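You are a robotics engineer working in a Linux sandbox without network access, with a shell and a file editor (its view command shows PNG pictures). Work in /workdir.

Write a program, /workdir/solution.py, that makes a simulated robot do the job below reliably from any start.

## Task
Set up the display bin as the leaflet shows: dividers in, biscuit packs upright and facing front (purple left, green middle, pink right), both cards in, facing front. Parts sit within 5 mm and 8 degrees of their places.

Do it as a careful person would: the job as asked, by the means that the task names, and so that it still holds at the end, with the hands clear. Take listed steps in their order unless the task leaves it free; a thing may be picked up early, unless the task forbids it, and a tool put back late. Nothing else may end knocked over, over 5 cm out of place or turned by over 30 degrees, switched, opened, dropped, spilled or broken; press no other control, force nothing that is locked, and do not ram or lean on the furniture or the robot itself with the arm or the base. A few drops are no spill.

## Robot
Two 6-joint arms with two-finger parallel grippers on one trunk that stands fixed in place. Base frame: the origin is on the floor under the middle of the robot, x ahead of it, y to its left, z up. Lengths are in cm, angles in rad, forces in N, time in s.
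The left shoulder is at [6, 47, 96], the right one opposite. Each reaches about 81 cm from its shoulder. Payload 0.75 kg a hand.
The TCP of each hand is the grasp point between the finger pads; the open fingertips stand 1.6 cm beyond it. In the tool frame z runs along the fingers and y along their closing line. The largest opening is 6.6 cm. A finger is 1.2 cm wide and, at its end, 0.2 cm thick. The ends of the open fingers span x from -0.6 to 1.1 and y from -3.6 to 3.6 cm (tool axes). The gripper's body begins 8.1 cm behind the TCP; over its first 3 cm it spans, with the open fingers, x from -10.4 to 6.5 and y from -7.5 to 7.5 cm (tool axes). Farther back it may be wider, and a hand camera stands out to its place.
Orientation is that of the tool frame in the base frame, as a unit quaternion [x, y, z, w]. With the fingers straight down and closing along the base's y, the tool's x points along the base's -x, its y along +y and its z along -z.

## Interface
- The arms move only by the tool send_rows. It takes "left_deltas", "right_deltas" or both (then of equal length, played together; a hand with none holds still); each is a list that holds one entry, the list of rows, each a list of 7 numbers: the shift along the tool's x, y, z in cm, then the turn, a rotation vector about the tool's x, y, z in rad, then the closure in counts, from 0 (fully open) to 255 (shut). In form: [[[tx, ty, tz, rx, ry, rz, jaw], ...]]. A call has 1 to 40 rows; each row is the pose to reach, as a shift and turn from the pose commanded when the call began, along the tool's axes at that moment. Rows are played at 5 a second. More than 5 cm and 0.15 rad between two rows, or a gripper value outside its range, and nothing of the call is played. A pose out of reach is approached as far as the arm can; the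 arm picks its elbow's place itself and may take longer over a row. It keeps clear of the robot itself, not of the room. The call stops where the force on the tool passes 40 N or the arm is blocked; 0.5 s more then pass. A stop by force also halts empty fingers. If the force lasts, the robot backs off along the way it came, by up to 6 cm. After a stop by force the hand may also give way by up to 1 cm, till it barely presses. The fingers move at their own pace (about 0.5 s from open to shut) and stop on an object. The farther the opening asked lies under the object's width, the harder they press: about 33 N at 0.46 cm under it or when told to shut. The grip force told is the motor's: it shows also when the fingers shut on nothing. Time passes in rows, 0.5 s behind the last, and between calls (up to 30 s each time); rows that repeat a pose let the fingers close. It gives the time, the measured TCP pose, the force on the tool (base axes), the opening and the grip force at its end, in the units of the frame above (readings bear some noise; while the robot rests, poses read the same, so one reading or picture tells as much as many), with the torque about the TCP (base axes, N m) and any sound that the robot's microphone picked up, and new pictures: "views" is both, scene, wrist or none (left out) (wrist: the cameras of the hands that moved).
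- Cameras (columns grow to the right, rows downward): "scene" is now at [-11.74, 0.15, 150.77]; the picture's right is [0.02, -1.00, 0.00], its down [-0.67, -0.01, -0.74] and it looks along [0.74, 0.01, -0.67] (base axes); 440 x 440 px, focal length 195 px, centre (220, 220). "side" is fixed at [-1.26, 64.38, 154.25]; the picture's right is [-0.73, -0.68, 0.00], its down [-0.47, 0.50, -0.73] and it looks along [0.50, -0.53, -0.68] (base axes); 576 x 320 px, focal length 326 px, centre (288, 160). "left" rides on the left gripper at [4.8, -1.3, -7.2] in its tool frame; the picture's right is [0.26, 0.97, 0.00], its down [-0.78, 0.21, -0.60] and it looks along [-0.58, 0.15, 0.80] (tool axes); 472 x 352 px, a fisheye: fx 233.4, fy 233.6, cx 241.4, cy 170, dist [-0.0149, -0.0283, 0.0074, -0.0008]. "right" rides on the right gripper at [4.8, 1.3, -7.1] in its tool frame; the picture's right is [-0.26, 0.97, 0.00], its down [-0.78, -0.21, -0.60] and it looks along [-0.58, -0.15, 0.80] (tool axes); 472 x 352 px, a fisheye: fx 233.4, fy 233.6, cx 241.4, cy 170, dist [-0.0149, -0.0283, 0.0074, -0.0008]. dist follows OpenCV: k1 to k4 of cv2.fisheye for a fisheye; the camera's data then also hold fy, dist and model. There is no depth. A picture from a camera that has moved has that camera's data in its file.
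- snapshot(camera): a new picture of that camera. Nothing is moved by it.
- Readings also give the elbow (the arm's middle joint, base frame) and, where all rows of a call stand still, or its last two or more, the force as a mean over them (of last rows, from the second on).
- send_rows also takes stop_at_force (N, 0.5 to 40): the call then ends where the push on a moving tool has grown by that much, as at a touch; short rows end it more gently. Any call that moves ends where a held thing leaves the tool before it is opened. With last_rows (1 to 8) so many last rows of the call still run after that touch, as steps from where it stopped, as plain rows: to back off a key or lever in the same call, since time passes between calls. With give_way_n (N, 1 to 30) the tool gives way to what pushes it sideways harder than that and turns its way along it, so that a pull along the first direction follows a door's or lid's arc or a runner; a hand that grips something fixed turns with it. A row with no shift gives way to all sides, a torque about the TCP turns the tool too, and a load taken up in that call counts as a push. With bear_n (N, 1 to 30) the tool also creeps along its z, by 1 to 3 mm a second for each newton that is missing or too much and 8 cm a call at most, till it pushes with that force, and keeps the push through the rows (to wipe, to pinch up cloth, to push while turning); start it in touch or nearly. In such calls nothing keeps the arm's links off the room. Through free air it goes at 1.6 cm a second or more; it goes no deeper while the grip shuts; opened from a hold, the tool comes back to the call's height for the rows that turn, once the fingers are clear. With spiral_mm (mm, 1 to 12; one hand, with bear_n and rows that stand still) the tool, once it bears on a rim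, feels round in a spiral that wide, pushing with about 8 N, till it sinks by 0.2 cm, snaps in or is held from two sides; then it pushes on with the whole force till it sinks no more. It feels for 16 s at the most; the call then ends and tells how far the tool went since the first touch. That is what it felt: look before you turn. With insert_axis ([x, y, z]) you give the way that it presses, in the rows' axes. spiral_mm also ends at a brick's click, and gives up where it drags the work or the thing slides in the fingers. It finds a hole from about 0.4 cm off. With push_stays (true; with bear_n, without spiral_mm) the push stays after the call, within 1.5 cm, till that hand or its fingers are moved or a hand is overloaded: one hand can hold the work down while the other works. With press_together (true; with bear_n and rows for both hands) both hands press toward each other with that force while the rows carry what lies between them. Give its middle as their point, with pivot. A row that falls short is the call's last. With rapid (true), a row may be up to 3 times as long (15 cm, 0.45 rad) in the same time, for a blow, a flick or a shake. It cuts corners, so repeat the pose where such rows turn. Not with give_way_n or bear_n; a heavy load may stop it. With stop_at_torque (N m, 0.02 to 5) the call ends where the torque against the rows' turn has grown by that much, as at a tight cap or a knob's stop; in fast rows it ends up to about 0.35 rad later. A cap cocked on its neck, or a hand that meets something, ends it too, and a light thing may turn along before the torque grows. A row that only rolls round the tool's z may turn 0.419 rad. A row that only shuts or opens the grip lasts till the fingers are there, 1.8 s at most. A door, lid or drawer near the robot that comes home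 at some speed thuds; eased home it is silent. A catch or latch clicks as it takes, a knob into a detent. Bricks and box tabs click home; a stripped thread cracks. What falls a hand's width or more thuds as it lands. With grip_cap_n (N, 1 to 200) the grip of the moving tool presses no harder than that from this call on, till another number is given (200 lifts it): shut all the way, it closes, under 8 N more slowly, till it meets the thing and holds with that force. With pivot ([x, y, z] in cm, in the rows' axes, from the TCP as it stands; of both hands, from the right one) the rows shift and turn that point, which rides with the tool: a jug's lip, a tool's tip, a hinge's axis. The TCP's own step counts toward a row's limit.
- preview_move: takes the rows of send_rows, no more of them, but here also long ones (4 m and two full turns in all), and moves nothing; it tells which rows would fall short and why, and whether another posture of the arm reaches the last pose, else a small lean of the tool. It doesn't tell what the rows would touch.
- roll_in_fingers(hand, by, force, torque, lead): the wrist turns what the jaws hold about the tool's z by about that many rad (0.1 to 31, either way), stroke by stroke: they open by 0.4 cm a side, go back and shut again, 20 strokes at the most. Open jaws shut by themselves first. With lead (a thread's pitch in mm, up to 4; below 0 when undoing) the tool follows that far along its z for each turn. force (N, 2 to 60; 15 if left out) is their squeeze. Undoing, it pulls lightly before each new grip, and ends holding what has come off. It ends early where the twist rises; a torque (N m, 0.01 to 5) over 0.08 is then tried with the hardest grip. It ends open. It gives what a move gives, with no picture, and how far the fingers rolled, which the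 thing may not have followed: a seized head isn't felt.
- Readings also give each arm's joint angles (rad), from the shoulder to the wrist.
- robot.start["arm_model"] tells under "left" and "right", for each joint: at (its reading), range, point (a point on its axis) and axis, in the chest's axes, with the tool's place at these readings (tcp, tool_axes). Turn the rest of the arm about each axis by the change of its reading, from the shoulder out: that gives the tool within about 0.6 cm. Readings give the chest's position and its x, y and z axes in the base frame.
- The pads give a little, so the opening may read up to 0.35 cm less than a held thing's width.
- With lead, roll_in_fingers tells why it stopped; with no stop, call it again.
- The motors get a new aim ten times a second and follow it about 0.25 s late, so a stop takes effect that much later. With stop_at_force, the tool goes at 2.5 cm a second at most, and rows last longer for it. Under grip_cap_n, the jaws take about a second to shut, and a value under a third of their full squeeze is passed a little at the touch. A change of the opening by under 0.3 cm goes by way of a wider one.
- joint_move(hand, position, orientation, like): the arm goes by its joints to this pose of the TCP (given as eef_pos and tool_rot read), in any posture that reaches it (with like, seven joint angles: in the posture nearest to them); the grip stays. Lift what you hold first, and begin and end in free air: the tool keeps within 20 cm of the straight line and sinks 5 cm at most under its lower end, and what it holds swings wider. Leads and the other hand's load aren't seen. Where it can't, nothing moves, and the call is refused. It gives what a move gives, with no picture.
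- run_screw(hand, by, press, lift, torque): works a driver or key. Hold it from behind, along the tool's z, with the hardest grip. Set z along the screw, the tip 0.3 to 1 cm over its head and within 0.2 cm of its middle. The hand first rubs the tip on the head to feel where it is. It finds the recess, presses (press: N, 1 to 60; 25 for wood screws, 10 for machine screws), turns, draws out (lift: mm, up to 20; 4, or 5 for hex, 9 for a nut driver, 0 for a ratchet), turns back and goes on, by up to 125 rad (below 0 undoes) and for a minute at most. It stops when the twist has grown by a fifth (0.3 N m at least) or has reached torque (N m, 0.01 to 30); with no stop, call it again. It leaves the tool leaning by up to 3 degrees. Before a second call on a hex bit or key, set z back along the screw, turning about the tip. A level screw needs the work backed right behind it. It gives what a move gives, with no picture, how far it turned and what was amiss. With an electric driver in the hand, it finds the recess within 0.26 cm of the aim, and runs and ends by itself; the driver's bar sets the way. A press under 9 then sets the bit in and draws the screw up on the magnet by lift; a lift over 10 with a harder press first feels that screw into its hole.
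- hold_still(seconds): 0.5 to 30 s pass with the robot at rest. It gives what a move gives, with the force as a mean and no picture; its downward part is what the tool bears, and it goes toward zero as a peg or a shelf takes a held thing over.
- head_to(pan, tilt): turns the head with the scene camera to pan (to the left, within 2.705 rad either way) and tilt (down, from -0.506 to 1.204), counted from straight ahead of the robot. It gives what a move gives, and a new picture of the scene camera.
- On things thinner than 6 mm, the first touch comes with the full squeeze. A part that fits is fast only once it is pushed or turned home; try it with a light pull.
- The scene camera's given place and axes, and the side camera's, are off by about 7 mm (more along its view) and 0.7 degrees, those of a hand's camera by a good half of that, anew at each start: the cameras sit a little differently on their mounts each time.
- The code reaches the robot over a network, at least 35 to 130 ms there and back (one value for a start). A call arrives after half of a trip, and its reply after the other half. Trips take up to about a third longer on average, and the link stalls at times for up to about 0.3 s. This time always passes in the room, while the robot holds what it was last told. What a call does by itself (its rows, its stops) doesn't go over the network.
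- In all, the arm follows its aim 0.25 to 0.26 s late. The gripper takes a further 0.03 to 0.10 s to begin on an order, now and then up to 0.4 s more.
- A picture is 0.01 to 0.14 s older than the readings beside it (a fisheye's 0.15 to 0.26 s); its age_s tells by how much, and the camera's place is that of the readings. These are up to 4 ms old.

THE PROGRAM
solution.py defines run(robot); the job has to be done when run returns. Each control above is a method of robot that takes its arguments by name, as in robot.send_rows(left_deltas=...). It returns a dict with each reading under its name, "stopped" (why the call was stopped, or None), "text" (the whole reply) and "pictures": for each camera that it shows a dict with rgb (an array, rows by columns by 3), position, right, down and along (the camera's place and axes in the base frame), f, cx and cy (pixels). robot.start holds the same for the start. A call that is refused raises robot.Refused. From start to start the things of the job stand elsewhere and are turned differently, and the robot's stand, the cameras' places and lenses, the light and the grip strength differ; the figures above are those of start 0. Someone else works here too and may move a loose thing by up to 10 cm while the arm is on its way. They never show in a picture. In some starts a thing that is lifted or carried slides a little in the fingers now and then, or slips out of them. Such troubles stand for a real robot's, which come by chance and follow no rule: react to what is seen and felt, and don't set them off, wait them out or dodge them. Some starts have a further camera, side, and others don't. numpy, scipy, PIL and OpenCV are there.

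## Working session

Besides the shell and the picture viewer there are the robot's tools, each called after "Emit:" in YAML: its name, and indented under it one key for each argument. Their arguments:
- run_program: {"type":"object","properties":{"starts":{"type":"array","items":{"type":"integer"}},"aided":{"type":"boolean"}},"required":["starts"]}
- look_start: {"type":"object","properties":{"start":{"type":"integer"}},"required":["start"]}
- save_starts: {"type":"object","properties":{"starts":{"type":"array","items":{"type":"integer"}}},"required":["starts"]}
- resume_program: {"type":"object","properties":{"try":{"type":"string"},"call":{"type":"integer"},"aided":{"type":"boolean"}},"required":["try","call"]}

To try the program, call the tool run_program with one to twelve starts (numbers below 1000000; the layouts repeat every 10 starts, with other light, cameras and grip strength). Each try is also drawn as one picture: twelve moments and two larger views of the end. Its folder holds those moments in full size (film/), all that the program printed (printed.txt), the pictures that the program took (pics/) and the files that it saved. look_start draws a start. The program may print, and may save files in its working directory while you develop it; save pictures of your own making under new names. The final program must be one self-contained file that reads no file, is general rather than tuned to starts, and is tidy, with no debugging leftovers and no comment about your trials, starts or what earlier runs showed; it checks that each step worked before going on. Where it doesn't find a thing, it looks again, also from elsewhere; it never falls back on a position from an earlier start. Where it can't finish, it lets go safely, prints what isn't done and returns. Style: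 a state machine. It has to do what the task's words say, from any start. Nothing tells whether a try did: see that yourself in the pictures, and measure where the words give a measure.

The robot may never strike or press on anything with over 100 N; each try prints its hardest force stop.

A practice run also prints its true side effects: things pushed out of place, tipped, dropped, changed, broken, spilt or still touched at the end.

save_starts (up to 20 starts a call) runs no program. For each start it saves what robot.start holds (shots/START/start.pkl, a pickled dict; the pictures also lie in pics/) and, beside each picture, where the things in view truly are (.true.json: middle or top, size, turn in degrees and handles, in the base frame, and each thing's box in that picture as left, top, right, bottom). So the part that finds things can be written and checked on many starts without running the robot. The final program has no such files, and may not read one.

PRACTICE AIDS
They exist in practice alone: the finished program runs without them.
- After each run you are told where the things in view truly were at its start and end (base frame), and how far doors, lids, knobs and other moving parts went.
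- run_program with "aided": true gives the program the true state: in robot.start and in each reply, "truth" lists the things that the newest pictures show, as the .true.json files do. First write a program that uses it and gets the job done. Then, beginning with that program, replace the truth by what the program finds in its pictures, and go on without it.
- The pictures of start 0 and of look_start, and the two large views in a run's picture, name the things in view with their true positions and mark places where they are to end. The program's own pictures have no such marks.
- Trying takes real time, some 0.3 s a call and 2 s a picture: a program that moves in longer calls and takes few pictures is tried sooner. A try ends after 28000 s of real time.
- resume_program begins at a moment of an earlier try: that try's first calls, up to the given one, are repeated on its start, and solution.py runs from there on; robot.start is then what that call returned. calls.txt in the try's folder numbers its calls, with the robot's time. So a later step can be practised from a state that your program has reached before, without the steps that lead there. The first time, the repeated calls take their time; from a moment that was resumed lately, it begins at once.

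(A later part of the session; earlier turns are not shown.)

```bash
cd /workdir && cat src/f_room.py
```

```text
# ---------------------------------------------------------------- the room

TABLE = 74.0
# The arms refuse to reach down this close to the platform.
PLATFORM_FOOT = Solids.box([-60, -80, 0], [19.9, 80, 79])
# The middle of the far side of the table, which the hands keep out of until the leaflet has been found.
BACKDROP = Solids.box([67, -27, 0], [100, 27, 100])
# Joint angles of the left arm; the right arm takes their mirror image.
HOME = (-0.1, -0.25, 2.0, 0.0, 1.25, 0.0)
SURVEY = ((-0.02, 0.45, 1.33, -0.02, 0.66, -2.36), (-0.1, 0.61, 1.02, -0.35, 1.16, -1.65),
          (-0.23, 0.1, 1.94, -0.69, 0.73, -1.63), (-0.67, 0.58, 1.12, -0.54, 1.6, -0.6),
          (-0.36, 0.12, 1.77, -0.02, 1.72, 0.7), (-0.6, 0.33, 1.65, 0.47, 1.6, 1.39),
          (-0.25, 0.68, 0.94, 0.65, 1.33, 2.21), (-0.51, 0.22, 1.73, 0.6, 0.75, 2.25))
# The line of sight, in the tool frame, that runs through the free part of a hand's picture.
SIGHT = unit([-0.25, 0, 1])


def posture(arm, joints):
    return np.multiply(joints, [arm.sign, 1, 1, arm.sign, 1, arm.sign])


def effort(q, start):
    return float(np.linalg.norm((q - start) * [2, 2, 1.5, 0.7, 0.7, 0.5]))


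def solids_of(things, without=()):
    return sum((thing.solids for thing in things if thing and thing not in without), Solids())


class Room:
    """Where everything is, and how the arms get about and look at it."""

    def __init__(self, robot):
        self.robot = robot
        self.arms = self.left, self.right = [Arm(robot, side) for side in ("left", "right")]
        self.calibration = Calibration(self.arms, TABLE)
        self.bin = self.rack = self.leaflet = self.brink = self.lead = None
        self.packs, self.stock, self.strays, self.placed = [], {}, [], {}
        self.bin_in_doubt = False

    @property
    def table(self):
        return self.calibration.table

    @property
    def top(self):
        """The table as a solid."""
        if self.brink is None:
            return Solids.box([0, -150, 0], [200, 150, self.table])
        return Solids.box([-150, 0, -self.table], [150, 200, 0]).at(self.brink)

    @property
    def holder(self):
        return next((arm for arm in self.arms if arm.held), None)

    @property
    def parts(self):
        """All parts that no hand holds."""
        return [*self.packs, *self.stock.values(), *self.strays, *self.placed.values()]

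    @property
    def missing(self):
        """The kinds of the parts that are not accounted for."""
        known = Counter(thing.kind for thing in [*self.parts, self.left.held, self.right.held] if thing)
        return list((Counter(place.kind for place in PLACES) - known).elements())

    def other(self, arm):
        return self.right if arm is self.left else self.left

    def level(self, pose):
        return flat(*pose[:2, 3], self.table, heading(pose))

    def nearer(self, pose):
        return self.left if pose[1, 3] > 0 else self.right

    def clutter(self, without=()):
        """The robot's platform and everything that stands on the table."""
        backdrop = self.leaflet.solids if self.leaflet else BACKDROP
        return PLATFORM + PLATFORM_FOOT + backdrop + solids_of([self.bin, self.rack, *self.parts], without)

    def obstacles(self, arm):
        other = self.other(arm)
        return self.clutter() + self.top + other.body() + solids_of([other.held])

    def screens(self, arm, without=()):
        """What may stand between the arm's camera and what it looks at."""
        things = [self.rack, *self.stock.values(), *self.strays, *self.placed.values(), self.left.held, self.right.held]
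        return PLATFORM + self.other(arm).body() + solids_of(things, without)

    # ------------------------------------------------------------ getting about

    def route(self, arm, q):
        """A list of joint angles that leads to q well clear of everything, or None."""
        obstacles, home = self.obstacles(arm), posture(arm, HOME)
        ends = [(arm.skin(end), obstacles.clearance(arm.skin(end))) for end in (arm.goal, q)]

        def clear(point, margin):
            points = arm.skin(point)
            near = min(room + 0.15 * max(0, np.linalg.norm(points - end, axis=1).max() - 5) for end, room in ends)
            return obstacles.clearance(points) > min(near - 0.3, margin)

        def lifted(end, by):
            return [end - [0, by, 0, 0, 0, 0]] if by else []

        ways = sorted(itertools.product((0, 1), (0, 0.15, 0.4), (0, 0.15, 0.4)), key=sum)
        for margin, (by_home, first, last) in itertools.product((2.2, 0.8), ways):
            stops = [arm.goal, *lifted(arm.goal, first), *[home] * by_home, *lifted(q, last), q]
            path = [point for a, b in zip(stops, stops[1:]) for point in arm.joint_path(b, a)]
            if all(clear(point, margin) for point in path):
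                return path
        return None

    def travel(self, arm, q):
        if q is None:
            raise Trouble(f"the {arm.side} hand cannot reach its goal")
        if arm.lost:
            arm.sync()
        other = self.other(arm)
        path = self.route(arm, q) if other.body().clearance(arm.skin(q)) > 1.0 else None
        if path is None and not other.held:
            self.park(other)
            path = self.route(arm, q)
        if path is None:
            raise Trouble(f"the {arm.side} hand has no free way")
        if not arm.follow(path):
            raise Trouble(f"the {arm.side} hand was stopped on its way")

    def go(self, arm, pose):
        self.travel(arm, arm.joints_for(pose, 0.04))

    def park(self, arm):
        home = posture(arm, HOME)
        if arm.lost:
            arm.sync()
        if effort(arm.goal, home) > 0.01:
            arm.follow(self.route(arm, home) or arm.joint_path(home))

    def viewpoints(self, arm, target, toward, distance, subjects):
        """Joint angles from which the camera looks at a target from about the given side, best first.

        Where subjects are given, as (thing, sigma), the viewpoints are ranked by how well they measure them.
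        """
        eye, found = arm.mount[:3, 3], []
        sight = unit(SIGHT - [0, eye[1] / distance, 0])
        base = np.stack([unit(np.cross([0, 1, 0], sight)), unit(np.cross(sight, np.cross([0, 1, 0], sight))), sight])
        toward = unit(toward)
        across = unit(np.cross([0.01, 0, 1], toward))
        free = cv2.erode(arm.lens.free(arm.mount, WIDEST), np.ones((15, 15)))
        screens = [self.screens(arm, [thing]) for thing, _ in subjects]
        for a, b in grid(*[np.arange(-3, 4) * 0.22] * 2):
            back = unit(toward + a * across + b * np.cross(toward, across))
            down, spot, open_edges = unit(back * back[2] - [0.01, 0, 1]), target + distance * back, []
            for (thing, sigma), solids in zip(subjects, screens):
                edges = thing.shape(carry(inv(thing.pose), spot))
                open_edges.append((thing.pose, sigma, edges[~solids.hide(carry(thing.pose, edges.points), spot)]))
            for roll in np.radians(np.arange(-180, 180, 20)):
                R = rot(back * roll) @ np.stack([down, np.cross(-back, down), -back], 1) @ base
                tool = frame(R, spot - R @ eye)
                if arm.reserve(tool) > 1.0:
                    cost = (1 if subjects else 4) * np.hypot(a, b) + 0.15 * effort(arm.solve(tool), arm.goal)
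                    for pose, sigma, edges in open_edges:
                        uv = arm.lens.project(carry(inv(tool @ arm.mount) @ pose, edges.points))
                        cost -= sharpness(edges[sample(free, uv) > 0.99], carry(inv(pose), spot), sigma)
                    found.append((cost, tool))
        obstacles, hand = self.obstacles(arm), self.other(arm).body()
        for _, tool in sorted(found, key=lambda pair: pair[0]):
            q = arm.joints_for(tool)
            if (q is not None and obstacles.clearance(arm.skin(q)) > 2.0
                    and (subjects or not hand.hide(target[None], carry(tool, eye))[0])):
                yield q

    def look(self, arm):
        reply = self.robot.hold_still(seconds=0.5)
        for each in self.arms:
            each.note(reply)
        return View(arm, self.robot.snapshot(camera=arm.side)["pictures"][arm.side])

    def aim_at(self, arm, target, toward, distance, subjects=()):
        """Moves the camera to see a target from about the given side."""
        arm.opening = WIDEST
        for scale in (1, 1.2, 0.8, 1.45):
            for q in itertools.islice(self.viewpoints(arm, np.asarray(target), toward, scale * distance, subjects), 8):
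                if self.route(arm, q):
                    return self.travel(arm, q)
        raise Trouble(f"the {arm.side} camera finds no place to look from")

    def look_at(self, arm, target, toward, distance, subjects=()):
        self.aim_at(arm, target, toward, distance, subjects)
        return self.look(arm)

    def views_of(self, arm, target, sides, distance):
        """Pictures of a target, one after the other, from those of the given sides that the arm can get to."""
        for x, y, z in sides:
            try:
                yield self.look_at(arm, target, (x, y * arm.sign, z), distance)
            except Trouble as trouble:
                print(trouble)

    def tour(self, arm):
        """Pictures that together cover the arm's half of the table."""
        arm.opening = WIDEST
        for joints in SURVEY:
            if self.route(arm, posture(arm, joints)):
                self.travel(arm, posture(arm, joints))
                yield self.look(arm)

    # ------------------------------------------------------------ reading pictures

    def observe(self, view):
        """Updates what lies on the table, and the calibration, from one picture. Returns what was seen."""
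        view.refresh()
        view.shade(PLATFORM)
        sightings = self.sight_packs(view)
        seen = self.calibration.fuse(view, sightings) if sightings else []
        for pack, fit in sightings:
            if pack not in seen and np.linalg.norm(view.eye - fit.pose[:3, 3]) < 36:
                pack.pose = Fit(pack.shape, [view], fit.pose, ASKEW, (4, 3, 2.5)).pose
                seen.append(pack)
        for pack in list(self.packs):
            if pack in seen:
                pack.credit = min(pack.credit + 1, 2)
            elif self.should_show(view, pack) or pack.credit == 0:
                pack.credit -= 1
                if pack.credit <= 0:
                    self.forget(pack)
        fit = self.sight_bin(view)
        if fit:
            self.bin = self.bin or Thing("bin", fit.pose)
            seen += self.calibration.fuse(view, [(self.bin, fit)])
        self.follow_bin()
        return seen

    def forget(self, pack):
        self.calibration.release(pack)
        if pack in self.packs:
            self.packs.remove(pack)
            self.lead = pack.pose if pack.credit >= 0 else self.lead

    def should_show(self, view, pack):
        corners = carry(pack.lying, grid([-4.5, 0, 4.5], [-3.5, 0, 3.5], [0.5]))
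        line = view.eye - pack.pose[:3, 3]
        screens = self.screens(view.arm) + solids_of([self.bin, self.cover(pack)])
        return (np.linalg.norm(line) < 36 and unit(line)[2] > 0.6 and sample(view.free, view.pixels(corners)).min() > 0.99
                and not screens.hide(corners, view.eye).any())

    def cover(self, pack):
        """Another pack that lies on this one, or None."""
        return next((other for other in self.packs
                     if other.pose[2, 3] > pack.pose[2, 3] + 0.3 and apart(other.pose, pack.pose)[0] < 6.5), None)

    def fit_pack(self, view, guess):
        """The flavour and the fit of the pack that lies about where it is guessed, level or askew."""
        distance, (cm, degrees) = np.linalg.norm(view.eye - guess[:3, 3]), self.calibration.doubt(view)
        off = cm + distance * np.radians(degrees) * 0.7
        for sigma in [spread([1 + off, 1 + off, off], [degrees + 1, degrees + 1, 8])] + [ASKEW] * (int(distance) < 36):
            fit = Fit(print_shape, [view], guess, sigma, (np.clip(150 / distance, 4, 9), 4, 3))
            alike = likeness(view, "pink", fit.pose)
            if alike < 0.2:
                break
            flavour = fit.score > 0.6 and fit.count > 15 and alike > 0.4 and flavour_at(view, fit.pose)
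            if flavour:
                fit = Fit(SHAPES[flavour], [view], fit.pose, sigma, (3, 2.5))
                if fit.score > 0.72 and fit.count >= 35 * (1 - covered(view, fit.pose)):
                    return flavour, fit
        return None, None

    def guess_packs(self, view):
        """Poses at which packs may lie. One that lies partly under the platform is sought at all turns."""
        guesses = [pack.pose for pack in self.packs] + spot_packs(view, self.table + 1.03)
        spots = {tuple(guess[:3, 3]) for guess in guesses if guess[0, 3] < 22 and 0.15 < covered(view, guess) < 0.7}
        kinds = {*self.missing, *(pack.kind for pack in self.packs if pack.pose[0, 3] < 22)} & set(FLAVOURS)
        return guesses + [seek(SHAPES[kind], [view], flat(*spot, yaw) @ turn("x", roll), slides(2.1, 0.3, 22), 0.25)[0]
                          for spot in sorted(spots)[:2] for kind in sorted(kinds) for roll, yaw in grid((0, 180), range(0, 360, 45))]

    def sight_packs(self, view):
        taken, held = solids_of([self.bin, self.rack]), solids_of([self.left.held, self.right.held])
        sightings = []
        for guess in self.guess_packs(view):
            if (unit(view.eye - guess[:3, 3])[2] < 0.45 or taken.clearance(guess[None, :3, 3]) < 0
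                    or (taken + held).hide(guess[None, :3, 3], view.eye)[0]
                    or any(apart(guess, fit.pose)[0] < 3 for _, fit in sightings)):
                continue
            flavour, fit = self.fit_pack(view, guess)
            if flavour and all(apart(fit.pose, other.pose)[0] > 2 for _, other in sightings):
                near = [pack for pack in self.packs if pack.kind == flavour and apart(pack.pose, fit.pose)[0] < 5
                        and all(pack is not thing for thing, _ in sightings)]
                if not near:
                    near = [Thing(flavour, fit.pose)]
                    self.packs += near
                sightings.append((min(near, key=lambda pack: apart(pack.pose, fit.pose)[0]), fit))
        return sightings

    def sight_bin(self, view):
        """Fits the bin's own edges. An empty bin that has been moved is sought; others have to be where they are thought."""
        known = self.placed or self.bin in self.calibration.marks
        guesses = [self.bin.pose] if known or (self.bin and not self.bin_in_doubt) else spot_bin(view, self.table)[:1]
        if not guesses or np.linalg.norm(guesses[0][:3, 3] - view.eye) > 40:
            return None
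        cm, degrees = self.calibration.doubt(view)
        sigma = spread([1.0, 1.0, cm + 0.2], [degrees + 0.2, degrees + 0.2, 4])
        starts = [(0, 0, 0)] if known else grid([-3.2, -1.6, 0, 1.6, 3.2], [-1.2, 0, 1.2], [-3, 3])
        screens, reaches = [self.screens(view.arm)], (6, 4, 3, 2.5) if self.placed else (10, 7, 5, 3, 2.5)
        fit = max((Fit(bin_shape, [view], guesses[0] @ flat(x, y, 0, angle), sigma, reaches, screens)
                   for x, y, angle in starts), key=lambda fit: fit.hits)
        if known and fit.count > 90 and fit.score < 0.3:
            self.bin_in_doubt = True
        least = 40 if self.placed else 60 if known else 110
        return fit if fit.score > 0.6 and fit.hits > least else None

    def sight_display(self, view, cm):
        """Fits the bin together with the plates in it, up to so many cm from where it is thought. Returns its pose or None."""
        plates = {place: thing for place, thing in self.placed.items() if place.kind in PLATES}
        members, screens = [(place.kind, place.seat) for place in plates], self.screens(view.arm, plates.values())
        starts = [self.bin.pose]
        if cm and members:
            starts += list(seek(group_shape(members), [view], self.bin.pose, slides(cm, 0.8, min(3 * cm, 20)), 0.4, screens))
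        shape, sigma = group_shape([("bin", np.eye(4)), *members]), spread([1.5, 1.5, 0.15], [0.4, 0.4, 6])
        fit = max((Fit(shape, [view], start, sigma, (9, 6, 5, 5), [screens]) for start in starts), key=lambda fit: fit.hits)
        print("  display %.2f/%d" % (fit.score, fit.count), (to_six(inv(self.bin.pose) @ fit.pose) * [10, 10, 10, 57, 57, 57]).round(1))
        return self.level(fit.pose) if fit.score > 0.45 and fit.hits > 40 else None

    def move_bin(self, pose):
        self.calibration.release(self.bin)
        self.bin.pose = self.level(pose)
        self.follow_bin()

    def move_rack(self, pose):
        self.rack.pose = self.level(pose)
        for index, plate in self.stock.items():
            plate.pose = self.rack.pose @ groove(index)

    def follow_bin(self):
        for place, thing in self.placed.items():
            thing.pose = self.bin.pose @ place.seat

    def sight_rack(self, views, cm):
        """Fits the rack, and then each plate that is still in it, to pictures. Returns whether it showed."""
        left = list(self.stock if self.rack else range(len(STOCK)))
        shape = group_shape([("rack", np.eye(4))] + [(STOCK[index], groove(index)) for index in left])
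        guesses = [self.rack.pose] if self.rack else [guess for view in views for guess in spot_rack(view, self.table)]
        sigma = spread([2, 2, 0.2], [0.7, 0.7, 10])
        fits = [Fit(shape, views, start, sigma, (10, 7, 5, 4, 4))
                for guess in guesses[:2] for start in seek(shape, views, guess, slides(cm, 1.0, 24), 0.8)]
        fit = max(fits, key=lambda fit: fit.hits, default=None)
        if fit is None or fit.score < 0.37 or fit.hits < 30:
            return False
        self.rack = self.rack or Thing("rack", fit.pose)
        self.stock = {index: Thing(STOCK[index], fit.pose) for index in left}
        self.move_rack(fit.pose)
        fit = self.refit(self.rack, views, spread([0.5, 0.5, 0.1], [0.3, 0.3, 3]), (7, 5, 3))
        print("  rack %.2f/%d" % (fit.score, fit.count), (to_six(inv(self.rack.pose) @ fit.pose) * [10, 10, 10, 57, 57, 57]).round(1))
        if fit.score > 0.6 and fit.hits > 30:
            self.move_rack(fit.pose)
        for index in self.stock:
            self.sight_plate(index, views)
        return True

    def sight_plate(self, index, views):
        """Finds how a plate leans in its groove. Returns whether it showed."""
        plate, sigma = self.stock[index], spread([0.7, 0.07, 0.12], [2, 1, 0.7])
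        fit = self.refit(plate, views, sigma, (8, 5, 4, 3), [self.rack.pose @ groove(index, *place) for place in grid([-0.6, 0.6], [-6, 0, 6])])
        print("  plate", index, "%.2f/%d" % (fit.score, fit.count), (to_six(inv(self.rack.pose @ groove(index)) @ fit.pose) * [10, 10, 10, 57, 57, 57]).round(1))
        if fit.score > 0.45:
            plate.pose = fit.pose
        return fit.score > 0.45

    def fit_stray(self, kind, views, guess):
        """The best fit of a plate that lies, leans or stands about where it is guessed."""
        shape, eye = plate_shape(kind), views[0].eye
        spot = next((spot for spot in spot_plate(views[0], kind, self.table) if apart(spot, guess)[0] < 10), guess)
        line, starts = spot[:3, 3] - eye, []
        for yaw, (pitch, roll) in itertools.product((0, 45, 90, 135), ((0, 0), (0, 45), (0, -45), (0, 90), (28, 0), (-28, 0))):
            slant = turn("z", heading(spot) + yaw) @ turn("y", pitch) @ turn("x", roll)
            height = self.table + np.abs(slant[2, :3]) @ PLATES[kind][0] + 0.7
            starts.append(shift(*eye + line * (height - eye[2]) / line[2]) @ slant)
        for moves, width in ((scatter(2.2, [18, 10, 16]), 1.4), (scatter(0.9, [9, 4, 6]), 0.7)):
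            starts = [seek(shape, views, start, moves, width)[0] for start in starts]
        return max((Fit(shape, views, start, ASKEW, (10, 7, 5, 3, 2.5)) for start in [guess, *starts]), key=lambda fit: fit.hits)

    def blank_lookalikes(self, view, kind):
        alike = [thing for thing in self.parts if thing.kind == kind]
        for thing in alike + [self.bin] * (kind == "ticket"):
            view.blank(carry(thing.pose, thing.skin))

    def spot_strays(self, view, kind):
        """Rough poses of what looks like a fallen plate."""
        self.blank_lookalikes(view, kind)
        behind = solids_of([self.leaflet])
        return [spot for spot in spot_plate(view, kind, self.table)
                if PLATFORM_FOOT.clearance(spot[None, :3, 3]) > 0 and not behind.hide(spot[None, :3, 3], view.eye)[0]]

    def find_stray(self, kind, guess):
        """Looks closely for a fallen plate, and adds it to what is known. Returns whether it showed."""
        arm, views = self.nearer(guess), []
        for view in self.views_of(arm, guess[:3, 3], ((-0.6, 0.55, 1), (-0.3, -0.6, 1), (-1, 0, 0.8)), 27):
            self.observe(view)
            self.blank_lookalikes(view, kind)
            views.append(view)
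            fit = self.fit_stray(kind, views, guess) if len(views) > 1 else None
            if fit: print("  stray %.2f/%d" % (fit.score, fit.count), fit.pose[:3, 3], "%.0f" % heading(fit.pose), fit.pose[2, :3], fit.sigma.round(2))
            if fit and fit.score > 0.62 and fit.hits > 50:
                break
        else:
            return False
        plate = Thing(kind, fit.pose)
        if carry(plate.pose, plate.skin)[:, 2].max() < self.table + 1.3:
            start = raised(self.level(fit.pose), plate.rest)
            plate.pose = Fit(plate_shape(kind), views, start, spread([1, 1, 0.01], [0.05, 0.05, 5]), (6, 4, 3)).pose
        plate.way_round_known = kind not in CARDS
        for view in views:
            self.read_card(plate, view)
        self.strays.append(plate)
        return True

    def read_card(self, card, view):
        """Finds from its print which way round a card is, if that is not known; its back is plain."""
        if card.way_round_known:
            return
        ways = [card.pose @ way for way in WAYS_ROUND]
        alike = [likeness(view, card.kind, way, self.screens(view.arm, [card])) for way in ways]
        print("  alike", np.round(alike, 2))
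        if max(alike) > 0.4:
            card.pose, card.way_round_known = ways[np.argmax(alike)], True
        elif carry(inv(card.pose), view.eye)[2] > 0:
            card.pose = ways[-1]

    def find_brink(self, arm):
        """Looks for the table's edge on an arm's side."""
        guess = flat(45, 60 * arm.sign, self.table, 90 + 90 * arm.sign)
        views = list(self.views_of(arm, guess[:3, 3], ((-0.5, -0.5, 1), (-0.2, -0.2, 1)), 30))
        start = seek(SHAPES["brink"], views, guess, slides(14, 1.0, 6), 0.8)[0]
        fit = Fit(SHAPES["brink"], views, start, spread([0.1, 2, 0.01], [0.05, 0.05, 4]), (10, 7, 5, 3))
        print("  brink %.2f/%d" % (fit.score, fit.count), fit.pose[:3, 3], heading(fit.pose))
        if fit.score < 0.5:
            raise Trouble("the table's edge does not show")
        self.brink = self.level(fit.pose)

    def sight_leaflet(self, views):
        """Seeks the leaflet behind the bin."""
        start = seek(SHAPES["leaflet"], views, flat(self.bin.pose[0, 3] + 20, self.bin.pose[1, 3], self.table, 0), slides(7, 1.0, 0), 0.8)
        fit = Fit(SHAPES["leaflet"], views, start[0], spread([2, 2, 0.2], [0.3, 0.3, 4]), (10, 7, 5, 4))
        print("  leaflet %.2f/%d" % (fit.score, fit.count), fit.pose[:3, 3], heading(fit.pose))
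        if fit.score > 0.4:
            self.leaflet = Thing("leaflet", self.level(fit.pose))

    def refit(self, thing, views, sigma, reaches, starts=()):
        """The best fit of a thing, from where it is thought to be or from the given poses."""
        ribs = RIBS.at(self.bin.pose) if self.bin else Solids()
        screens = [self.screens(view.arm, [thing]) + ribs for view in views]
        fits = [Fit(thing.shape, views, start, sigma, reaches, screens) for start in list(starts) or [thing.pose]]
        return max(fits, key=lambda fit: fit.hits)
```

```bash
cd /workdir && sed -n 1,330p src/g_work.py
```

```text
# ---------------------------------------------------------------- grips and pushes

TIP = np.array([0.3, 0, 1.62])
FINE_FINGERS, SHUT_HAND = fingers(0.0, finger_skin(0.1)), np.r_[HAND_SKIN, fingers(0.0)]
PACK_SQUEEZE, PLATE_SQUEEZE, EDGE_SQUEEZE = 8.0, 25.0, 6.0
# By how much the fingers open wider than a part that they are about to pinch.
PLAY = 1.7
# The lean, in degrees, that a plate is given in its groove to bring the hand nearer, and how far its top then comes.
TIPPED, TIPPING = -4, 1.1
# How a part that is pinched by its faces may have slid in the fingers.
IN_PLANE = spread([0.8, 0.8, 0.12], [0.7, 0.7, 8])
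# The same for a part that is held by its top and bottom edges, which may also droop.
BY_EDGES = spread([0.8, 0.3, 0.8], [3, 14, 5])
# Poses in which a part may pass from one hand to the other, the usual one first.
MEETINGS = [shift(27.5, 0, 90) @ turn("y", 30) @ UPRIGHT] + [
    shift(x, 0, z) @ turn("z", yaw) @ turn("y", pitch) @ turn("x", roll) @ UPRIGHT for x, z in ((27.5, 90), (31, 97))
    for yaw, pitch, roll in grid(range(-180, 180, 30), range(-90, 91, 15), range(-180, 180, 30))]
# Where the middle of the bin is within reach of both arms, and how near it may come to free the table behind it.
WORKING_X, NEAREST_X = 42.7, 33.0


def side_grip(sign, tilt, offset, depth=0.75, askew=0):
    """The tool in the frame of a lying part that it grips by the top and bottom edges, at its left or right end."""
    depth = (depth - 0.45 * abs(np.sin(np.radians(tilt)))) / np.cos(np.radians(tilt))
    return (turn("z", 90 - 90 * sign) @ shift(-offset) @ turn("z", askew) @ turn("y", 180 - tilt)
            @ shift(-TIP[0], 0, depth - TIP[2]))


def top_grip(sign, tilt, along, height):
    """The tool in the frame of an upright part that it pinches from above, leaning to the part's left or right."""
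    c, s = np.cos(np.radians(tilt)), np.sin(np.radians(tilt))
    x, z = np.array([-sign * c, -s, 0]), np.array([sign * s, -c, 0])
    return frame(np.stack([x, np.cross(z, x), z], 1), [-sign * along, height, 0]) @ shift(*-TIP)


def passing_grips(arm):
    """Grips on a lying pack that leave its top edge free for the other hand."""
    return [side_grip(arm.sign, tilt, 2.0) for tilt in (20, 12, 28)]


SQUARE_GRIPS = [side_grip(sign, tilt, offset) for tilt, offset in ((10, 0.5), (0, 0), (20, 1.5), (30, 2), (40, 2.3), (48, 2.9))
                for sign in (1, -1)]
SHIFTING_GRIPS = SQUARE_GRIPS + [side_grip(sign, 48, 2.9, askew=askew) for askew in (5, -5, 10, -10) for sign in (1, -1)]
# Only the stiff dividers are taken by their edges; a card would buckle.
EDGE_GRIPS = [side_grip(sign, tilt, offset, 0.3) for offset in (0, 2, 4.5, 7) for tilt in (5, 20, 35, 45) for sign in (1, -1)]


def setting_grips(kind, arm):
    """Pinches at a part's top edge with which to set it into the bin, best first."""
    length, height, _ = BOXES[kind][1]
    if kind in FLAVOURS:
        return [top_grip(sign, tilt, along, 1.0) for sign in (arm.sign, -arm.sign) for tilt in (33, 24, 12) for along in (0.3, 1.0)]
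    return [top_grip(sign, tilt, along, height - 1.8) for along in (0, 0.2 * length, 0.4 * length)
            for tilt in (15, 22, 29, 35) for sign in (1, -1)]


def stray_grips(plate):
    """All ways to take a fallen plate, in the frame that it lies in; better ones first."""
    length, height, _ = plate.half
    sides = ((0, height, length), (180, height, length), (90, length, height), (-90, length, height))
    pinches = [turn("z", edge) @ top_grip(sign, tilt, along * span, extent - depth)
               for depth, along, tilt in grid((1.9, 1.2), (0, 0.5, -0.5), (15, 35, -15)) for edge, extent, span in sides for sign in (1, -1)]
    return pinches[:72] + ([] if plate.kind in CARDS else EDGE_GRIPS) + pinches[72:]


def holding_grips(kind):
    """Pinches at a part's ends and bottom edge, by which to hold it while the other hand takes a new grip."""
    length, height, _ = BOXES[kind][1]
    return [turn("z", edge) @ top_grip(sign, tilt, 0, extent - 2.1) for tilt in (0, 25, -25)
            for edge, extent in ((90, length), (-90, length), (180, height)) for sign in (1, -1)]


def hands_apart(kind, held, taken):
    """Whether one hand has room to pinch a part that the other holds, both grips given in the part's frame."""
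    _, height, thickness = BOXES[kind][1]
    holder, taker = finger_bodies(2 * (thickness if abs(held[2, 1]) > 0.7 else height) + 0.8), inv(held) @ taken
    tips, body = carry(taker, np.r_[fingers(2 * thickness), fingers(2 * thickness + PLAY)]), carry(taker, HAND_SKIN)
    return holder.clearance(tips) > 0.15 and min(holder.clearance(body), HAND_BODY.clearance(np.r_[tips, body])) > 0.8


def opening_for(grip):
    """How wide the fingers open to take a lying pack or a fallen plate."""
    return WIDEST if abs(grip[2, 1]) < 0.7 else 0.3 + PLAY


def leeway(arm, pose, opening, clutter):
    """How many cm there are to spare, in reach and in room, when the hand comes down to a pose."""
    reach = min(arm.reserve(pose), arm.reserve(raised(pose, 7)))
    if reach < -3:
        return reach
    return min(reach, clutter.clearance(carry(pose, HAND_SKIN)) - 0.5, 2 * clutter.clearance(carry(pose, fingers(opening))) + 0.4)


def handiest(arm, pose, grips, clutter):
    """The most that any of the grips on a lying part leaves to spare, and that grip; earlier ones are preferred."""
    spare = [min(leeway(arm, pose @ grip, opening_for(grip), clutter), 1.0) - i * min(0.02, 0.4 / len(grips))
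             for i, grip in enumerate(grips)]
    return max(spare), grips[np.argmax(spare)]


def box_faces(half, top, corner):
    """The upright faces of a box: the middle of the top edge, the way inward and the half length to push on."""
    return [(np.array([-x * half[0], -y * half[1], top]), np.array([x, y, 0]), abs(y * half[0] + x * half[1]) - corner)
            for x, y in ((1, 0), (-1, 0), (0, 1), (0, -1))]


def pusher(arm, point, inward, depth, swing, clutter):
    """The pose at which the shut fingers reach below a point on a top edge and touch there, or None.

    They point away from the shoulder, or so many degrees aside, and stand as upright as reach and room allow.
    """
    x, y, _ = point - arm.shoulder
    best, most = None, 0
    for tilt in range(12, 56, 4 if swing else 2):
        lean = turn("z", np.degrees(np.arctan2(y, x)) + swing) @ turn("y", 180 - tilt)
        tips = carry(lean, FINE_FINGERS)
        top = tips[:, 2].min() + min(depth, 1.7 * np.tan(np.radians(78 - tilt)))
        low = tips[tips[:, 2] < top]
        lead = low[low @ inward > (low @ inward).max() - 0.05].mean(0)
        pose = shift(*(point - [lead[0], lead[1], top])) @ lean
        if arm.reserve(pose) > most and clutter.clearance(carry(pose, SHUT_HAND)) > -0.2:
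            best, most = pose, arm.reserve(pose)
        if most > 1.3:
            break
    return best


def strokes(pose, faces, radius):
    """The pushes on a thing's faces, each as the point pushed, the way inward and the poses that the thing passes.

    The thing turns by the push's lever over the square of the radius at which it rests on the table.
    """
    level = flat(*pose[:3, 3], heading(pose))
    for (middle, inward, half), part, angle in itertools.product(faces, np.linspace(-1, 1, 7), (-20, 0, 20)):
        point, way = middle + part * half * np.cross([0, 0, 1], inward), carry(turn("z", angle), inward)
        lever = np.cross(point, way)[2]
        cm = 0.7 * radius / np.hypot(radius, lever)
        half_turn = turn("z", np.degrees(lever / radius ** 2) * cm / 2)
        move = level @ half_turn @ shift(*way * cm) @ half_turn @ inv(level)
        poses = list(itertools.accumulate([move] * 10, lambda at, step: step @ at, initial=pose))
        for count in (1, 2, 4, 5, 6, 8, 10):
            yield point, inward, poses[:count + 1]


def plan_push(arm, pose, faces, radius, depth, cost, clutter, body=Solids()):
    """The hand's path for the push that lowers the cost of a thing's pose most, and the poses of the thing.

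    The fingers keep clear of the clutter, and of the body, which moves with the thing.
    """
    options = [(cost(poses[-1]) + 0.03 * len(poses), *touch, poses) for *touch, poses in strokes(pose, faces, radius)]
    now = cost(pose)
    options = sorted((option for option in options if option[0] < now - 0.1), key=lambda option: option[0])
    for swing, (_, point, inward, poses) in itertools.product((0, 70, -70, 120, -120, 180), options):
        path = []
        for at in [pose @ shift(*-0.5 * inward), *poses]:
            reach = depth if path else min(depth, 1.0)
            path.append(pusher(arm, carry(at, point), at[:3, :3] @ inward, reach, swing, clutter + body.at(at)))
            if path[-1] is None:
                break
        else:
            return path, poses
    return None, None


# ---------------------------------------------------------------- the hands' work


class Work:
    """What the hands do. Every step is checked, and raises Trouble where it did not work."""

    def __init__(self, room):
        self.room = room

    def hold(self, arm, thing):
        thing.grasp, arm.held = inv(arm.pose) @ thing.pose, thing

    def fits(self, arm, width):
        return abs(arm.width - width) < (0.5 if width > 1 else 0.2)

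    def close(self, arm, width, force):
        arm.grip(0, force)
        if not self.fits(arm, width):
            raise Trouble(f"the {arm.side} fingers shut to {arm.width:.2f} cm, not to {width:.2f}")

    def check_hold(self, arm):
        if not self.fits(arm, arm.held.width):
            raise Trouble(f"the {arm.side} hand has lost its hold, the fingers stand at {arm.width:.2f} cm")

    def get_clear(self, arm):
        """Lets go of anything that is not meant to be held, and draws the hand back into free air."""
        room, other = self.room, self.room.other(arm)
        arm.note(room.robot.hold_still(seconds=0.5))
        if arm.held and not self.fits(arm, arm.held.width):
            room.lead, arm.held = arm.held.pose, None
        if not arm.held and arm.opening < arm.width - 0.1:
            arm.grip(min(arm.width + 0.8, WIDEST))
        if room.obstacles(arm).clearance(arm.skin(arm.q)) < 1.0:
            arm.goal = arm.q
            ways = [arm.over(arm.pose, 8), arm.pose @ shift(z=-5)]
            near_other = (other.body() + solids_of([other.held])).clearance(arm.skin(arm.q)) < 2.0
            if not arm.held and (near_other or arm.pose[2, 2] > -0.4):
                ways.reverse()
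            arm.line(next((way for way in ways if arm.joints_for(way, 0.04) is not None), arm.pose), 1.0)
        if other.held:
            room.park(arm)

    def lower(self, arm, pose, step=0.8):
        arm.line(pose, step)
        for _ in range(3):
            if arm.pose[2, 3] > pose[2, 3] + 0.3:
                arm.settle(pose, 0.3, tries=1)
        if arm.pose[2, 3] > pose[2, 3] + 0.5:
            raise Trouble(f"the {arm.side} hand met something on its way down")

    def measure_grasp(self, arm, views, sigma):
        """Finds how the held thing lies in the hand."""
        room, thing = self.room, arm.held
        self.check_hold(arm)
        reaches = (14, 9, 6, 5)
        fit = room.refit(thing, views, sigma, reaches)
        if fit.score < 0.75:
            pivot = shift(*carry(inv(thing.grasp), TIP)[:2])
            swings = pivot @ slides(1.6, 0.4, 60) @ inv(pivot)
            starts = seek(thing.shape, views, thing.pose, swings, 0.25, room.screens(views[0].arm, [thing]))
            fit = max(fit, room.refit(thing, views, sigma, reaches[1:], starts), key=lambda each: each.hits * (1.3 if each is fit else 1))
        print("  grasp %.2f/%d" % (fit.score, fit.count), (to_six(inv(thing.pose) @ fit.pose) * [10, 10, 10, 57, 57, 57]).round(1), arm.width)
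        if fit.score < 0.55 or fit.hits < 12:
            raise Trouble(f"the {thing.kind} part does not show in the {arm.side} hand")
        thing.pose = fit.pose
        room.read_card(thing, views[0])
        self.hold(arm, thing)
        if apart(fit.pose, thing.pose)[1] > 90:
            raise Trouble(f"the {thing.kind} card is the other way round")

    def face_of(self, pose, watcher):
        """The side from which a watcher sees the face, or the back, of a part at this pose."""
        return pose[:3, 2] * np.sign(pose[:3, 2] @ [-1, watcher.sign, 0.5]) + [-0.3, 0.3 * watcher.sign, 0.9]

    def inspect(self, arm):
        """Measures the grasp with the hand's own camera where that faces the part, and else with the other hand's."""
        room, thing, watcher = self.room, arm.held, self.room.other(arm)
        self.check_hold(arm)
        if thing.by_edges:
            self.measure_grasp(arm, [room.look(arm)], BY_EDGES)
        else:
            view = room.look_at(watcher, thing.pose[:3, 3], self.face_of(thing.pose, watcher), 24, [(thing, IN_PLANE)])
            self.measure_grasp(arm, [view], IN_PLANE)

    # ------------------------------------------------------------ from hand to hand

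    def passes(self, giver, grips):
        """Those of the grips with which the other hand can take the held part, each with a pose to do it in."""
        taker, kind, held = self.room.other(giver), giver.held.kind, inv(giver.held.grasp)
        fixed = self.room.clutter() + self.room.top

        def reserve(arm, pose):
            return min(arm.reserve(pose), arm.reserve(pose @ shift(z=-6)), 8)

        def clear(arm, q, other, at):
            return (fixed + FOREARM_BODY.at(other.links(at)[1])).clearance(arm.skin(q)) > 1.5

        for grip in filter(lambda grip: hands_apart(kind, held, grip), grips):
            for poses in (MEETINGS[:1], MEETINGS[1:]):
                poses = [pose for pose in poses if reserve(giver, pose @ held) > 2 and reserve(taker, pose @ grip) > 2]
                for pose in sorted(poses, key=lambda pose: -min(reserve(giver, pose @ held), reserve(taker, pose @ grip)))[:20]:
                    mine, theirs = giver.joints_for(pose @ held), [taker.joints_for(pose @ grip @ shift(z=cm)) for cm in (0, -6)]
                    if all(q is not None and mine is not None and clear(giver, mine, taker, q) and clear(taker, q, giver, mine)
                           for q in theirs):
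                        yield grip, pose
                        break

    def hand_over(self, giver, grip, meeting):
        """Brings the held part round the bin to the meeting, where the other hand takes it with the given grip."""
        room, thing, taker = self.room, giver.held, self.room.other(giver)
        aside = shift(y=np.clip(thing.pose[1, 3], -22, 22)) @ meeting @ inv(thing.grasp)
        if thing.pose[0, 3] > meeting[0, 3] + 5 and giver.reserve(aside) > 1:
            room.go(giver, aside)
        room.go(giver, meeting @ inv(thing.grasp))
        self.inspect(giver)
        if not hands_apart(thing.kind, inv(thing.grasp), grip):
            raise Trouble(f"the {thing.kind} part has slid in the fingers")
        goal, faced = thing.pose @ grip, thing.by_edges
        taker.opening = 2 * thing.half[2] + PLAY
        room.go(taker, goal @ shift(z=-6))
        taker.line(goal, 1.0)
        self.close(taker, 2 * thing.half[2], PACK_SQUEEZE if thing.kind in FLAVOURS else PLATE_SQUEEZE)
        self.hold(taker, thing)
        giver.held = None
        giver.grip(min(giver.width + PLAY, WIDEST))
        giver.line(giver.pose @ shift(z=-5))
        if faced:
            self.measure_grasp(taker, [room.look(giver)], spread(0.5, 5))

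    # ------------------------------------------------------------ packs

    def pick_pack(self, arm, pack, grip):
        room, planned = self.room, pack.lying
        arm.opening = WIDEST
        room.go(arm, raised(planned @ grip, 6))
        if pack not in room.observe(room.look(arm)):
            room.forget(pack)
            raise Trouble("a pack is not where it was")
        goal, above = pack.lying @ grip, pack.lying @ shift(z=2.4) @ grip
        cm, degrees = apart(planned, pack.lying)
        if cm > 1.5 or degrees > 25 or leeway(arm, goal, WIDEST, room.clutter([pack]) + room.top) < -0.6:
            raise Trouble("a pack has moved")
        room.calibration.release(pack)
        arm.line(above)
        arm.settle(above, 0.15)
        self.lower(arm, goal)
        self.close(arm, 2 * PACK[1], PACK_SQUEEZE)
        room.forget(pack)
        pivot = shift(*carry(grip, TIP)[:2])
        pack.pose = pack.lying @ pivot @ turn("z", -np.degrees(np.arctan(grip[0, 1] / grip[1, 1]))) @ inv(pivot) @ pack.flip
        self.hold(arm, pack)
        arm.line(raised(goal, 6))
        self.check_hold(arm)

    def free_spot(self, arm, picker, keep_clear):
        """A pose on the table for the pack that an arm holds, at which the picker can take it for a hand-over."""
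        room, pack = self.room, arm.held
        clutter, options = room.clutter(), []
        flip = turn("x", 0 if pack.grasp[2, 2] < 0 else 180)
        grip = flip @ inv(pack.grasp)
        own = np.arange(2, 50, 2) if picker is arm else np.arange(-22, 23, 2)
        for x, y, degrees in grid(np.arange(25, 58, 2), own * arm.sign, np.arange(-180, 180, 30)):
            spot = flat(x, y, room.table + pack.rest, degrees)
            if arm.reserve(spot @ grip) > 1.5 and picker.reserve(spot @ passing_grips(picker)[0]) > 1.5:
                rim = carry(spot, grid([-3.8, 0, 3.8], [-4, -2, 0, 2, 4], [0]))
                room_left = min(clutter.clearance(rim), keep_clear.clearance(rim) + 1.5)
```

```bash
cd /workdir && sed -n 331,620p src/g_work.py
```

```text
                if room_left > 0.8:
                    options.append((0.03 * apart(spot, pack.pose)[0] - min(room_left, 2.5), spot))
        for _, spot in sorted(options, key=lambda option: option[0]):
            if min(leeway(arm, spot @ grip, WIDEST, clutter), handiest(picker, spot, passing_grips(picker), clutter)[0]) > 0.4:
                return spot @ flip
        return None

    def put_down(self, arm, spot):
        room, pack = self.room, arm.held
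        room.go(arm, raised(spot @ inv(pack.grasp), 5))
        self.check_hold(arm)
        goal = spot @ inv(pack.grasp)
        arm.line(raised(goal, 0.15), 0.8)
        arm.grip(WIDEST)
        arm.held, pack.pose, pack.credit = None, spot, 1
        room.packs.append(pack)
        arm.line(raised(goal, 6))
        room.observe(room.look(arm))

    def let_go(self, arm):
        """Stands a pinched part on the freest spot of the table and opens the fingers."""
        room, thing, clutter = self.room, arm.held, self.room.clutter()
        down = turn("y", 180)
        height = room.table + 0.1 - carry(down @ thing.grasp, thing.skin)[:, 2].min()
        spots = [shift(x, y * arm.sign, height) @ down for x, y in grid(range(28, 52, 3), range(20, 50, 3))]
        spot = max(spots, key=lambda spot: min(arm.reserve(spot), clutter.clearance(carry(spot @ thing.grasp, thing.skin))))
        room.go(arm, raised(spot, 5))
        arm.line(spot, 0.8)
        arm.grip(WIDEST)
        room.lead, arm.held = thing.pose, None
        arm.line(raised(spot, 8))

    def push(self, arm, path):
        """Comes down beside a thing with shut fingers, pushes it along the path and rises again."""
        arm.opening = 0.0
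        self.room.go(arm, arm.over(path[0], 5))
        arm.line(raised(path[0], 2))
        self.lower(arm, path[0], 0.6)
        arm.lines([*path[1:], path[-1], path[-1], raised(path[-2], 0.4), arm.over(path[-2], 5)], 0.8)

    def nudge(self, arm, part, cost):
        """Gives a lying part the push that lowers its cost most, and finds it again. Returns whether there was such a push."""
        room, clutter = self.room, self.room.clutter([part]) + self.room.top
        if part.kind in FLAVOURS:
            faces, radius, depth, body = box_faces(PACK, 0.1, 1.0), 2.2, 0.65, Solids.box(-CORE, CORE)
        else:
            faces, radius, depth, body = box_faces(part.half, 0.15, 1.0), 0.8 * np.hypot(*part.half[:2]), 0.45, Solids()
        path, poses = plan_push(arm, part.lying, faces, radius, depth, cost, clutter, body)
        if not path:
            return False
        room.calibration.release(part)
        self.push(arm, path)
        print("push from", part.pose[:2, 3], "%.0f" % heading(part.pose), "expect", poses[-1][:2, 3], "%.0f" % heading(poses[-1]))
        part.pose, part.credit = poses[-1] @ part.flip, 1
        if part.kind in FLAVOURS:
            room.observe(room.look_at(arm, part.pose[:3, 3], (0.7 if part.pose[0, 3] < 30 else -0.7, 0.1 * arm.sign, 1), 20))
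        else:
            room.strays.remove(part)
            room.lead = part.pose
            room.find_stray(part.kind, part.pose)
        return True

    # ------------------------------------------------------------ plates

    def pick_plate(self, arm, index, grip):
        """Comes down over a plate however it leans in its groove, tips it toward the robot, and draws it out."""
        room = self.room
        plate = room.stock[index]
        tipped = room.rack.pose @ groove(index, (inv(room.rack.pose) @ plate.pose)[1, 3], TIPPED)
        goal = tipped @ grip
        over = shift(*(carry(plate.pose @ grip, TIP) - carry(goal, TIP))[:2]) @ goal
        crowded = any(abs(other - index) == 1 for other in room.stock)
        arm.opening = 2 * plate.half[2] + (PLAY if crowded else 2 * PLAY)
        room.go(arm, arm.over(over, 7))
        arm.line(raised(over, 2.6))
        arm.settle(raised(over, 2.6), 0.2, tries=3)
        self.lower(arm, over)
        arm.opening = 2 * plate.half[2] + 0.6
        arm.line(goal, 0.3)
        self.close(arm, 0.25, PLATE_SQUEEZE)
        del room.stock[index]
        plate.pose = arm.pose @ inv(grip)
        self.hold(arm, plate)
        arm.line(raised(goal, 2.2), 0.5)
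        arm.line(arm.over(goal, 9))
        self.check_hold(arm)

    def straddle(self, arm, goal, spare):
        """Sets one finger down beside a lying plate and edges the plate over, so that the other finger clears it too."""
        tip = shift(*TIP + [0, WIDEST / 2, 0])
        rolled = tip @ turn("x", 6) @ inv(tip)
        start, end = goal @ shift(y=0.7 - spare), goal @ shift(y=-0.4 - spare)
        arm.line(start @ shift(z=-2.4) @ rolled)
        self.lower(arm, start @ rolled, 0.5)
        arm.lines([end @ rolled, end @ rolled, end, end, goal @ shift(y=-0.4)], 0.25)

    def pick_stray(self, arm, plate, grip):
        """Takes a fallen plate, by its faces or by its edges."""
        room, goal = self.room, plate.lying @ grip
        arm.opening = opening_for(grip)
        room.go(arm, arm.over(goal @ shift(z=-4), 1))
        room.strays.remove(plate)
        room.lead = plate.pose
        if arm.opening == WIDEST:
            self.straddle(arm, goal, WIDEST / 2 - plate.half[1])
            self.close(arm, 2 * plate.half[1] - 0.05, EDGE_SQUEEZE)
        else:
            arm.line(goal @ shift(z=-2.4))
            arm.settle(goal @ shift(z=-2.4), 0.2, tries=3)
            arm.line(goal, 0.6)
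            self.close(arm, 0.25, PLATE_SQUEEZE)
        plate.pose = arm.pose @ inv(grip) @ plate.flip
        self.hold(arm, plate)
        arm.lines([raised(goal, 2), arm.over(goal, 10)], 0.8)
        self.check_hold(arm)

    # ------------------------------------------------------------ the bin

    def goal(self, arm, place, cm):
        """The pose of the hand at which what it holds is this far over its place."""
        return raised(self.room.bin.pose @ place.seat @ inv(arm.held.grasp), cm)

    def watch(self, arm, place):
        """Measures the bin and the held thing with the other hand's camera; for a plate, with both."""
        room = self.room
        views = [room.look(each) for each in [room.other(arm)] + [arm] * (arm.held.kind in PLATES)]
        if not sum(room.bin in room.observe(view) for view in views):
            pose = room.sight_display(views[0], 0)
            if pose is None or apart(pose, room.bin.pose)[0] > 0.7:
                room.bin_in_doubt = True
                raise Trouble("the bin is not where it was")
        self.measure_grasp(arm, views[:1], IN_PLANE)
        self.check_grip(arm, place)

    def check_grip(self, arm, place):
        if not place.admits(inv(arm.held.grasp)) or arm.reserve(self.goal(arm, place, 0)) < -1.0:
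            raise Trouble(f"the {place.name} has slid too far in the fingers")

    def line_up(self, arm, place, cm):
        """Brings the lower edge of the held thing to rest exactly over its place."""
        length, height, _ = BOXES[place.kind][1]
        corners = np.array([[-length, -height, 0], [length, -height, 0]])
        for _ in range(5):
            arm.line(self.goal(arm, place, cm), 0.8)
            arm.settle(self.goal(arm, place, cm), 0.1, carry(arm.held.grasp, corners))
            self.watch(arm, place)
            off = carry(inv(raised(self.room.bin.pose @ place.seat, cm)) @ arm.held.pose, corners) - corners
            print("  off", off.ravel() * 10)
            if (np.abs(off) < ([0.18, 0.3, 0.15] if place.kind in PLATES else 0.35)).all():
                return
        raise Trouble(f"the {place.name} does not come to rest over its place")

    def ease_in(self, arm, place):
        """Dips one corner of a pack in beside a divider, eases that aside if it leans, and brings the other corner in."""
        column, gate = np.sign(place.seat[1, 3]), place.gates[-1]
        side = column or -arm.sign
        corner = shift(-side * PACK[0], -PACK[1])
        dip = corner @ turn("z", -13 * side) @ inv(corner)
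        away, close = shift(-0.5 * side, gate + 0.4), shift((0.1 if column else 0.35) * side, gate + 0.4)
        stops = [away, away @ dip, close @ dip, close @ shift(y=-2.1)]
        arm.lines([self.room.bin.pose @ place.seat @ stop @ inv(arm.held.grasp) for stop in stops for _ in range(2)], 0.4)
        before = arm.held.grasp
        self.watch(arm, place)
        if apart(before, arm.held.grasp)[1] > 7:
            raise Trouble(f"the {place.name} has caught on a rim")

    def insert(self, arm, place):
        """Sets the held thing into its place, while the other hand's camera watches."""
        room, thing, watcher = self.room, arm.held, self.room.other(arm)
        seat = room.bin.pose @ place.seat
        if thing.kind in CARDS and thing.pose[0, 3] > room.bin.pose[0, 3] + 15:
            room.go(arm, shift(room.bin.pose[0, 3] + 5 - thing.pose[0, 3]) @ arm.pose)
        if thing.kind in PLATES:
            room.go(arm, arm.over(self.goal(arm, place, place.approach), 5))
            self.inspect(arm)
            self.check_grip(arm, place)
        room.go(arm, self.goal(arm, place, place.approach))
        arm.line(self.goal(arm, place, place.gates[0]))
        self.check_hold(arm)
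        subjects = [(thing, IN_PLANE), (Thing(thing.kind, seat), IN_PLANE / 3), (room.bin, spread(0.05, 0.2))]
        room.aim_at(watcher, raised(seat, place.gates[0] / 2)[:3, 3], self.face_of(seat, watcher), 22, subjects)
        for gate in place.gates:
            self.line_up(arm, place, gate)
        if thing.kind in FLAVOURS:
            self.ease_in(arm, place)
        else:
            self.lower(arm, self.goal(arm, place, place.gates[-1] - 1.6), 0.5)
        self.lower(arm, self.goal(arm, place, 0.25 if thing.kind in FLAVOURS else 0), 0.6)
        self.check_hold(arm)
        if thing.kind in CARDS and abs((inv(room.bin.pose @ place.seat) @ thing.pose)[2, 3]) > 0.45:
            raise Trouble(f"the {place.name} has gone down beside its holder")
        arm.grip(arm.width + 0.6)
        arm.held, room.placed[place] = None, thing
        room.follow_bin()
        arm.line(raised(arm.pose, 6), 1.0)
        self.check_seat(arm, place)

    def check_seat(self, arm, place):
        """Looks at the part that a hand has just set in, and takes it out again if it does not sit in its place."""
        room, thing = self.room, self.room.placed[place]
        view = room.look(room.other(arm))
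        room.observe(view)
        fit = room.refit(thing, [view], spread(0.3, 4), (8, 5, 4))
        if fit.score < 0.5:
            starts = seek(thing.shape, [view], raised(thing.pose, 1.5), slides(2.0, 0.4, 30), 0.25, room.screens(view.arm, [thing]))
            fit = room.refit(thing, [view], spread(0.5, 6), (8, 5, 4), starts)
        cm, degrees = apart(thing.pose, fit.pose)
        print("placed", place.name, "%.2f/%d" % (fit.score, fit.count), (to_six(inv(thing.pose) @ fit.pose) * [10, 10, 10, 57, 57, 57]).round(1))
        if fit.score > 0.65 and (cm > 0.5 or degrees > 6):
            goal, width = fit.pose @ inv(thing.grasp), thing.width
            arm.line(raised(goal, 3))
            self.lower(arm, goal)
            self.close(arm, width, PACK_SQUEEZE if thing.kind in FLAVOURS else PLATE_SQUEEZE)
            thing.pose = fit.pose
            self.hold(arm, room.placed.pop(place))
            raise Trouble(f"the {place.name} did not sit in its place")

    def look_at_bin(self, arm, cm=2):
        """Finds the bin, up to so many cm from where it is thought; a large change is checked by a second look."""
        room = self.room
        for side in ((-0.6, 0.4, 1), (-0.2, 0.8, 1), (-1, 0.6, 0.8), (-0.6, 0, 1)):
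            for view in room.views_of(arm, carry(room.bin.pose, [-3, 3 * arm.sign, 2]), [side], 20 + cm):
                before = room.bin.pose
                pose = room.sight_display(view, cm) if room.placed else None
                if pose is not None:
                    room.move_bin(pose)
                if room.bin in room.observe(view) or pose is not None:
                    if apart(before, room.bin.pose)[0] < 1.5:
                        room.bin_in_doubt = False
                        return
                    cm = 2
                else:
                    cm = 10
                    room.calibration.release(room.bin)
        room.bin_in_doubt = True
        raise Trouble("the bin does not show")

    def pull_bin(self, goal):
        """Draws the bin along by one of its ribs, before there are packs in it."""
        room = self.room
        arm = room.nearer(room.bin.pose)
        rib = 1.5 * PITCH * np.sign(goal[0, 3] - room.bin.pose[0, 3])
        grip = shift(rib) @ UPRIGHT @ top_grip(arm.sign, 18 if room.placed else 30, 0, 1.6)
        arm.opening = 2 * RIB + 1.1
        room.go(arm, raised(room.bin.pose @ grip, 7))
        if room.bin not in room.observe(room.look(arm)):
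            room.bin_in_doubt = True
            raise Trouble("the bin is not where it was")
        arm.line(raised(room.bin.pose @ grip, 2.5))
        self.lower(arm, room.bin.pose @ grip)
        self.close(arm, 1.1, 20)
        arm.haul(goal @ grip)
        room.move_bin(shift(*(arm.pose - room.bin.pose @ grip)[:2, 3]) @ room.bin.pose)
        arm.line(arm.pose)
        arm.grip(2 * RIB + 1.1)
        arm.line(raised(arm.pose, 7))
        self.look_at_bin(arm)

    def push_bin(self, home):
        """Pushes the bin back with the tips of the open fingers at the foot of its front."""
        room = self.room
        arm = room.nearer(home)
        watcher = room.other(arm)
        touch = shift(-10.6, 0, 0.8) @ turn("y", 180 - 24) @ shift(0.15, 0, -TIP[2])
        self.look_at_bin(watcher)
        arm.opening = WIDEST
        room.go(arm, raised(room.bin.pose @ shift(-0.8) @ touch, 7))
        self.lower(arm, room.bin.pose @ shift(-0.7) @ touch)
        arm.line(room.bin.pose @ touch, 0.4)
        for short in (2.0, 0.6, 0.0, 0.0):
            if (inv(room.bin.pose) @ home)[0, 3] > short + 0.15:
                move = home @ shift(-short) @ inv(room.bin.pose)
                arm.haul(move @ arm.pose)
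                room.move_bin(move @ room.bin.pose)
                self.look_at_bin(watcher)
        arm.line(shift(-2) @ arm.pose)
        arm.line(raised(arm.pose, 7))

    def look_at_rack(self):
        room = self.room
        arm = room.nearer(room.rack.pose)
        for toward, distance, cm in (((-1, -0.2, 0.9), 24, 5), ((-0.7, 0.3, 1), 32, 12), ((-0.7, -0.3, 1), 32, 12)):
            view = room.look_at(arm, carry(room.rack.pose, [0, 0, 3]), toward, distance)
            room.observe(view)
            if room.sight_rack([view], cm):
                return
        raise Trouble("the rack does not show")
```

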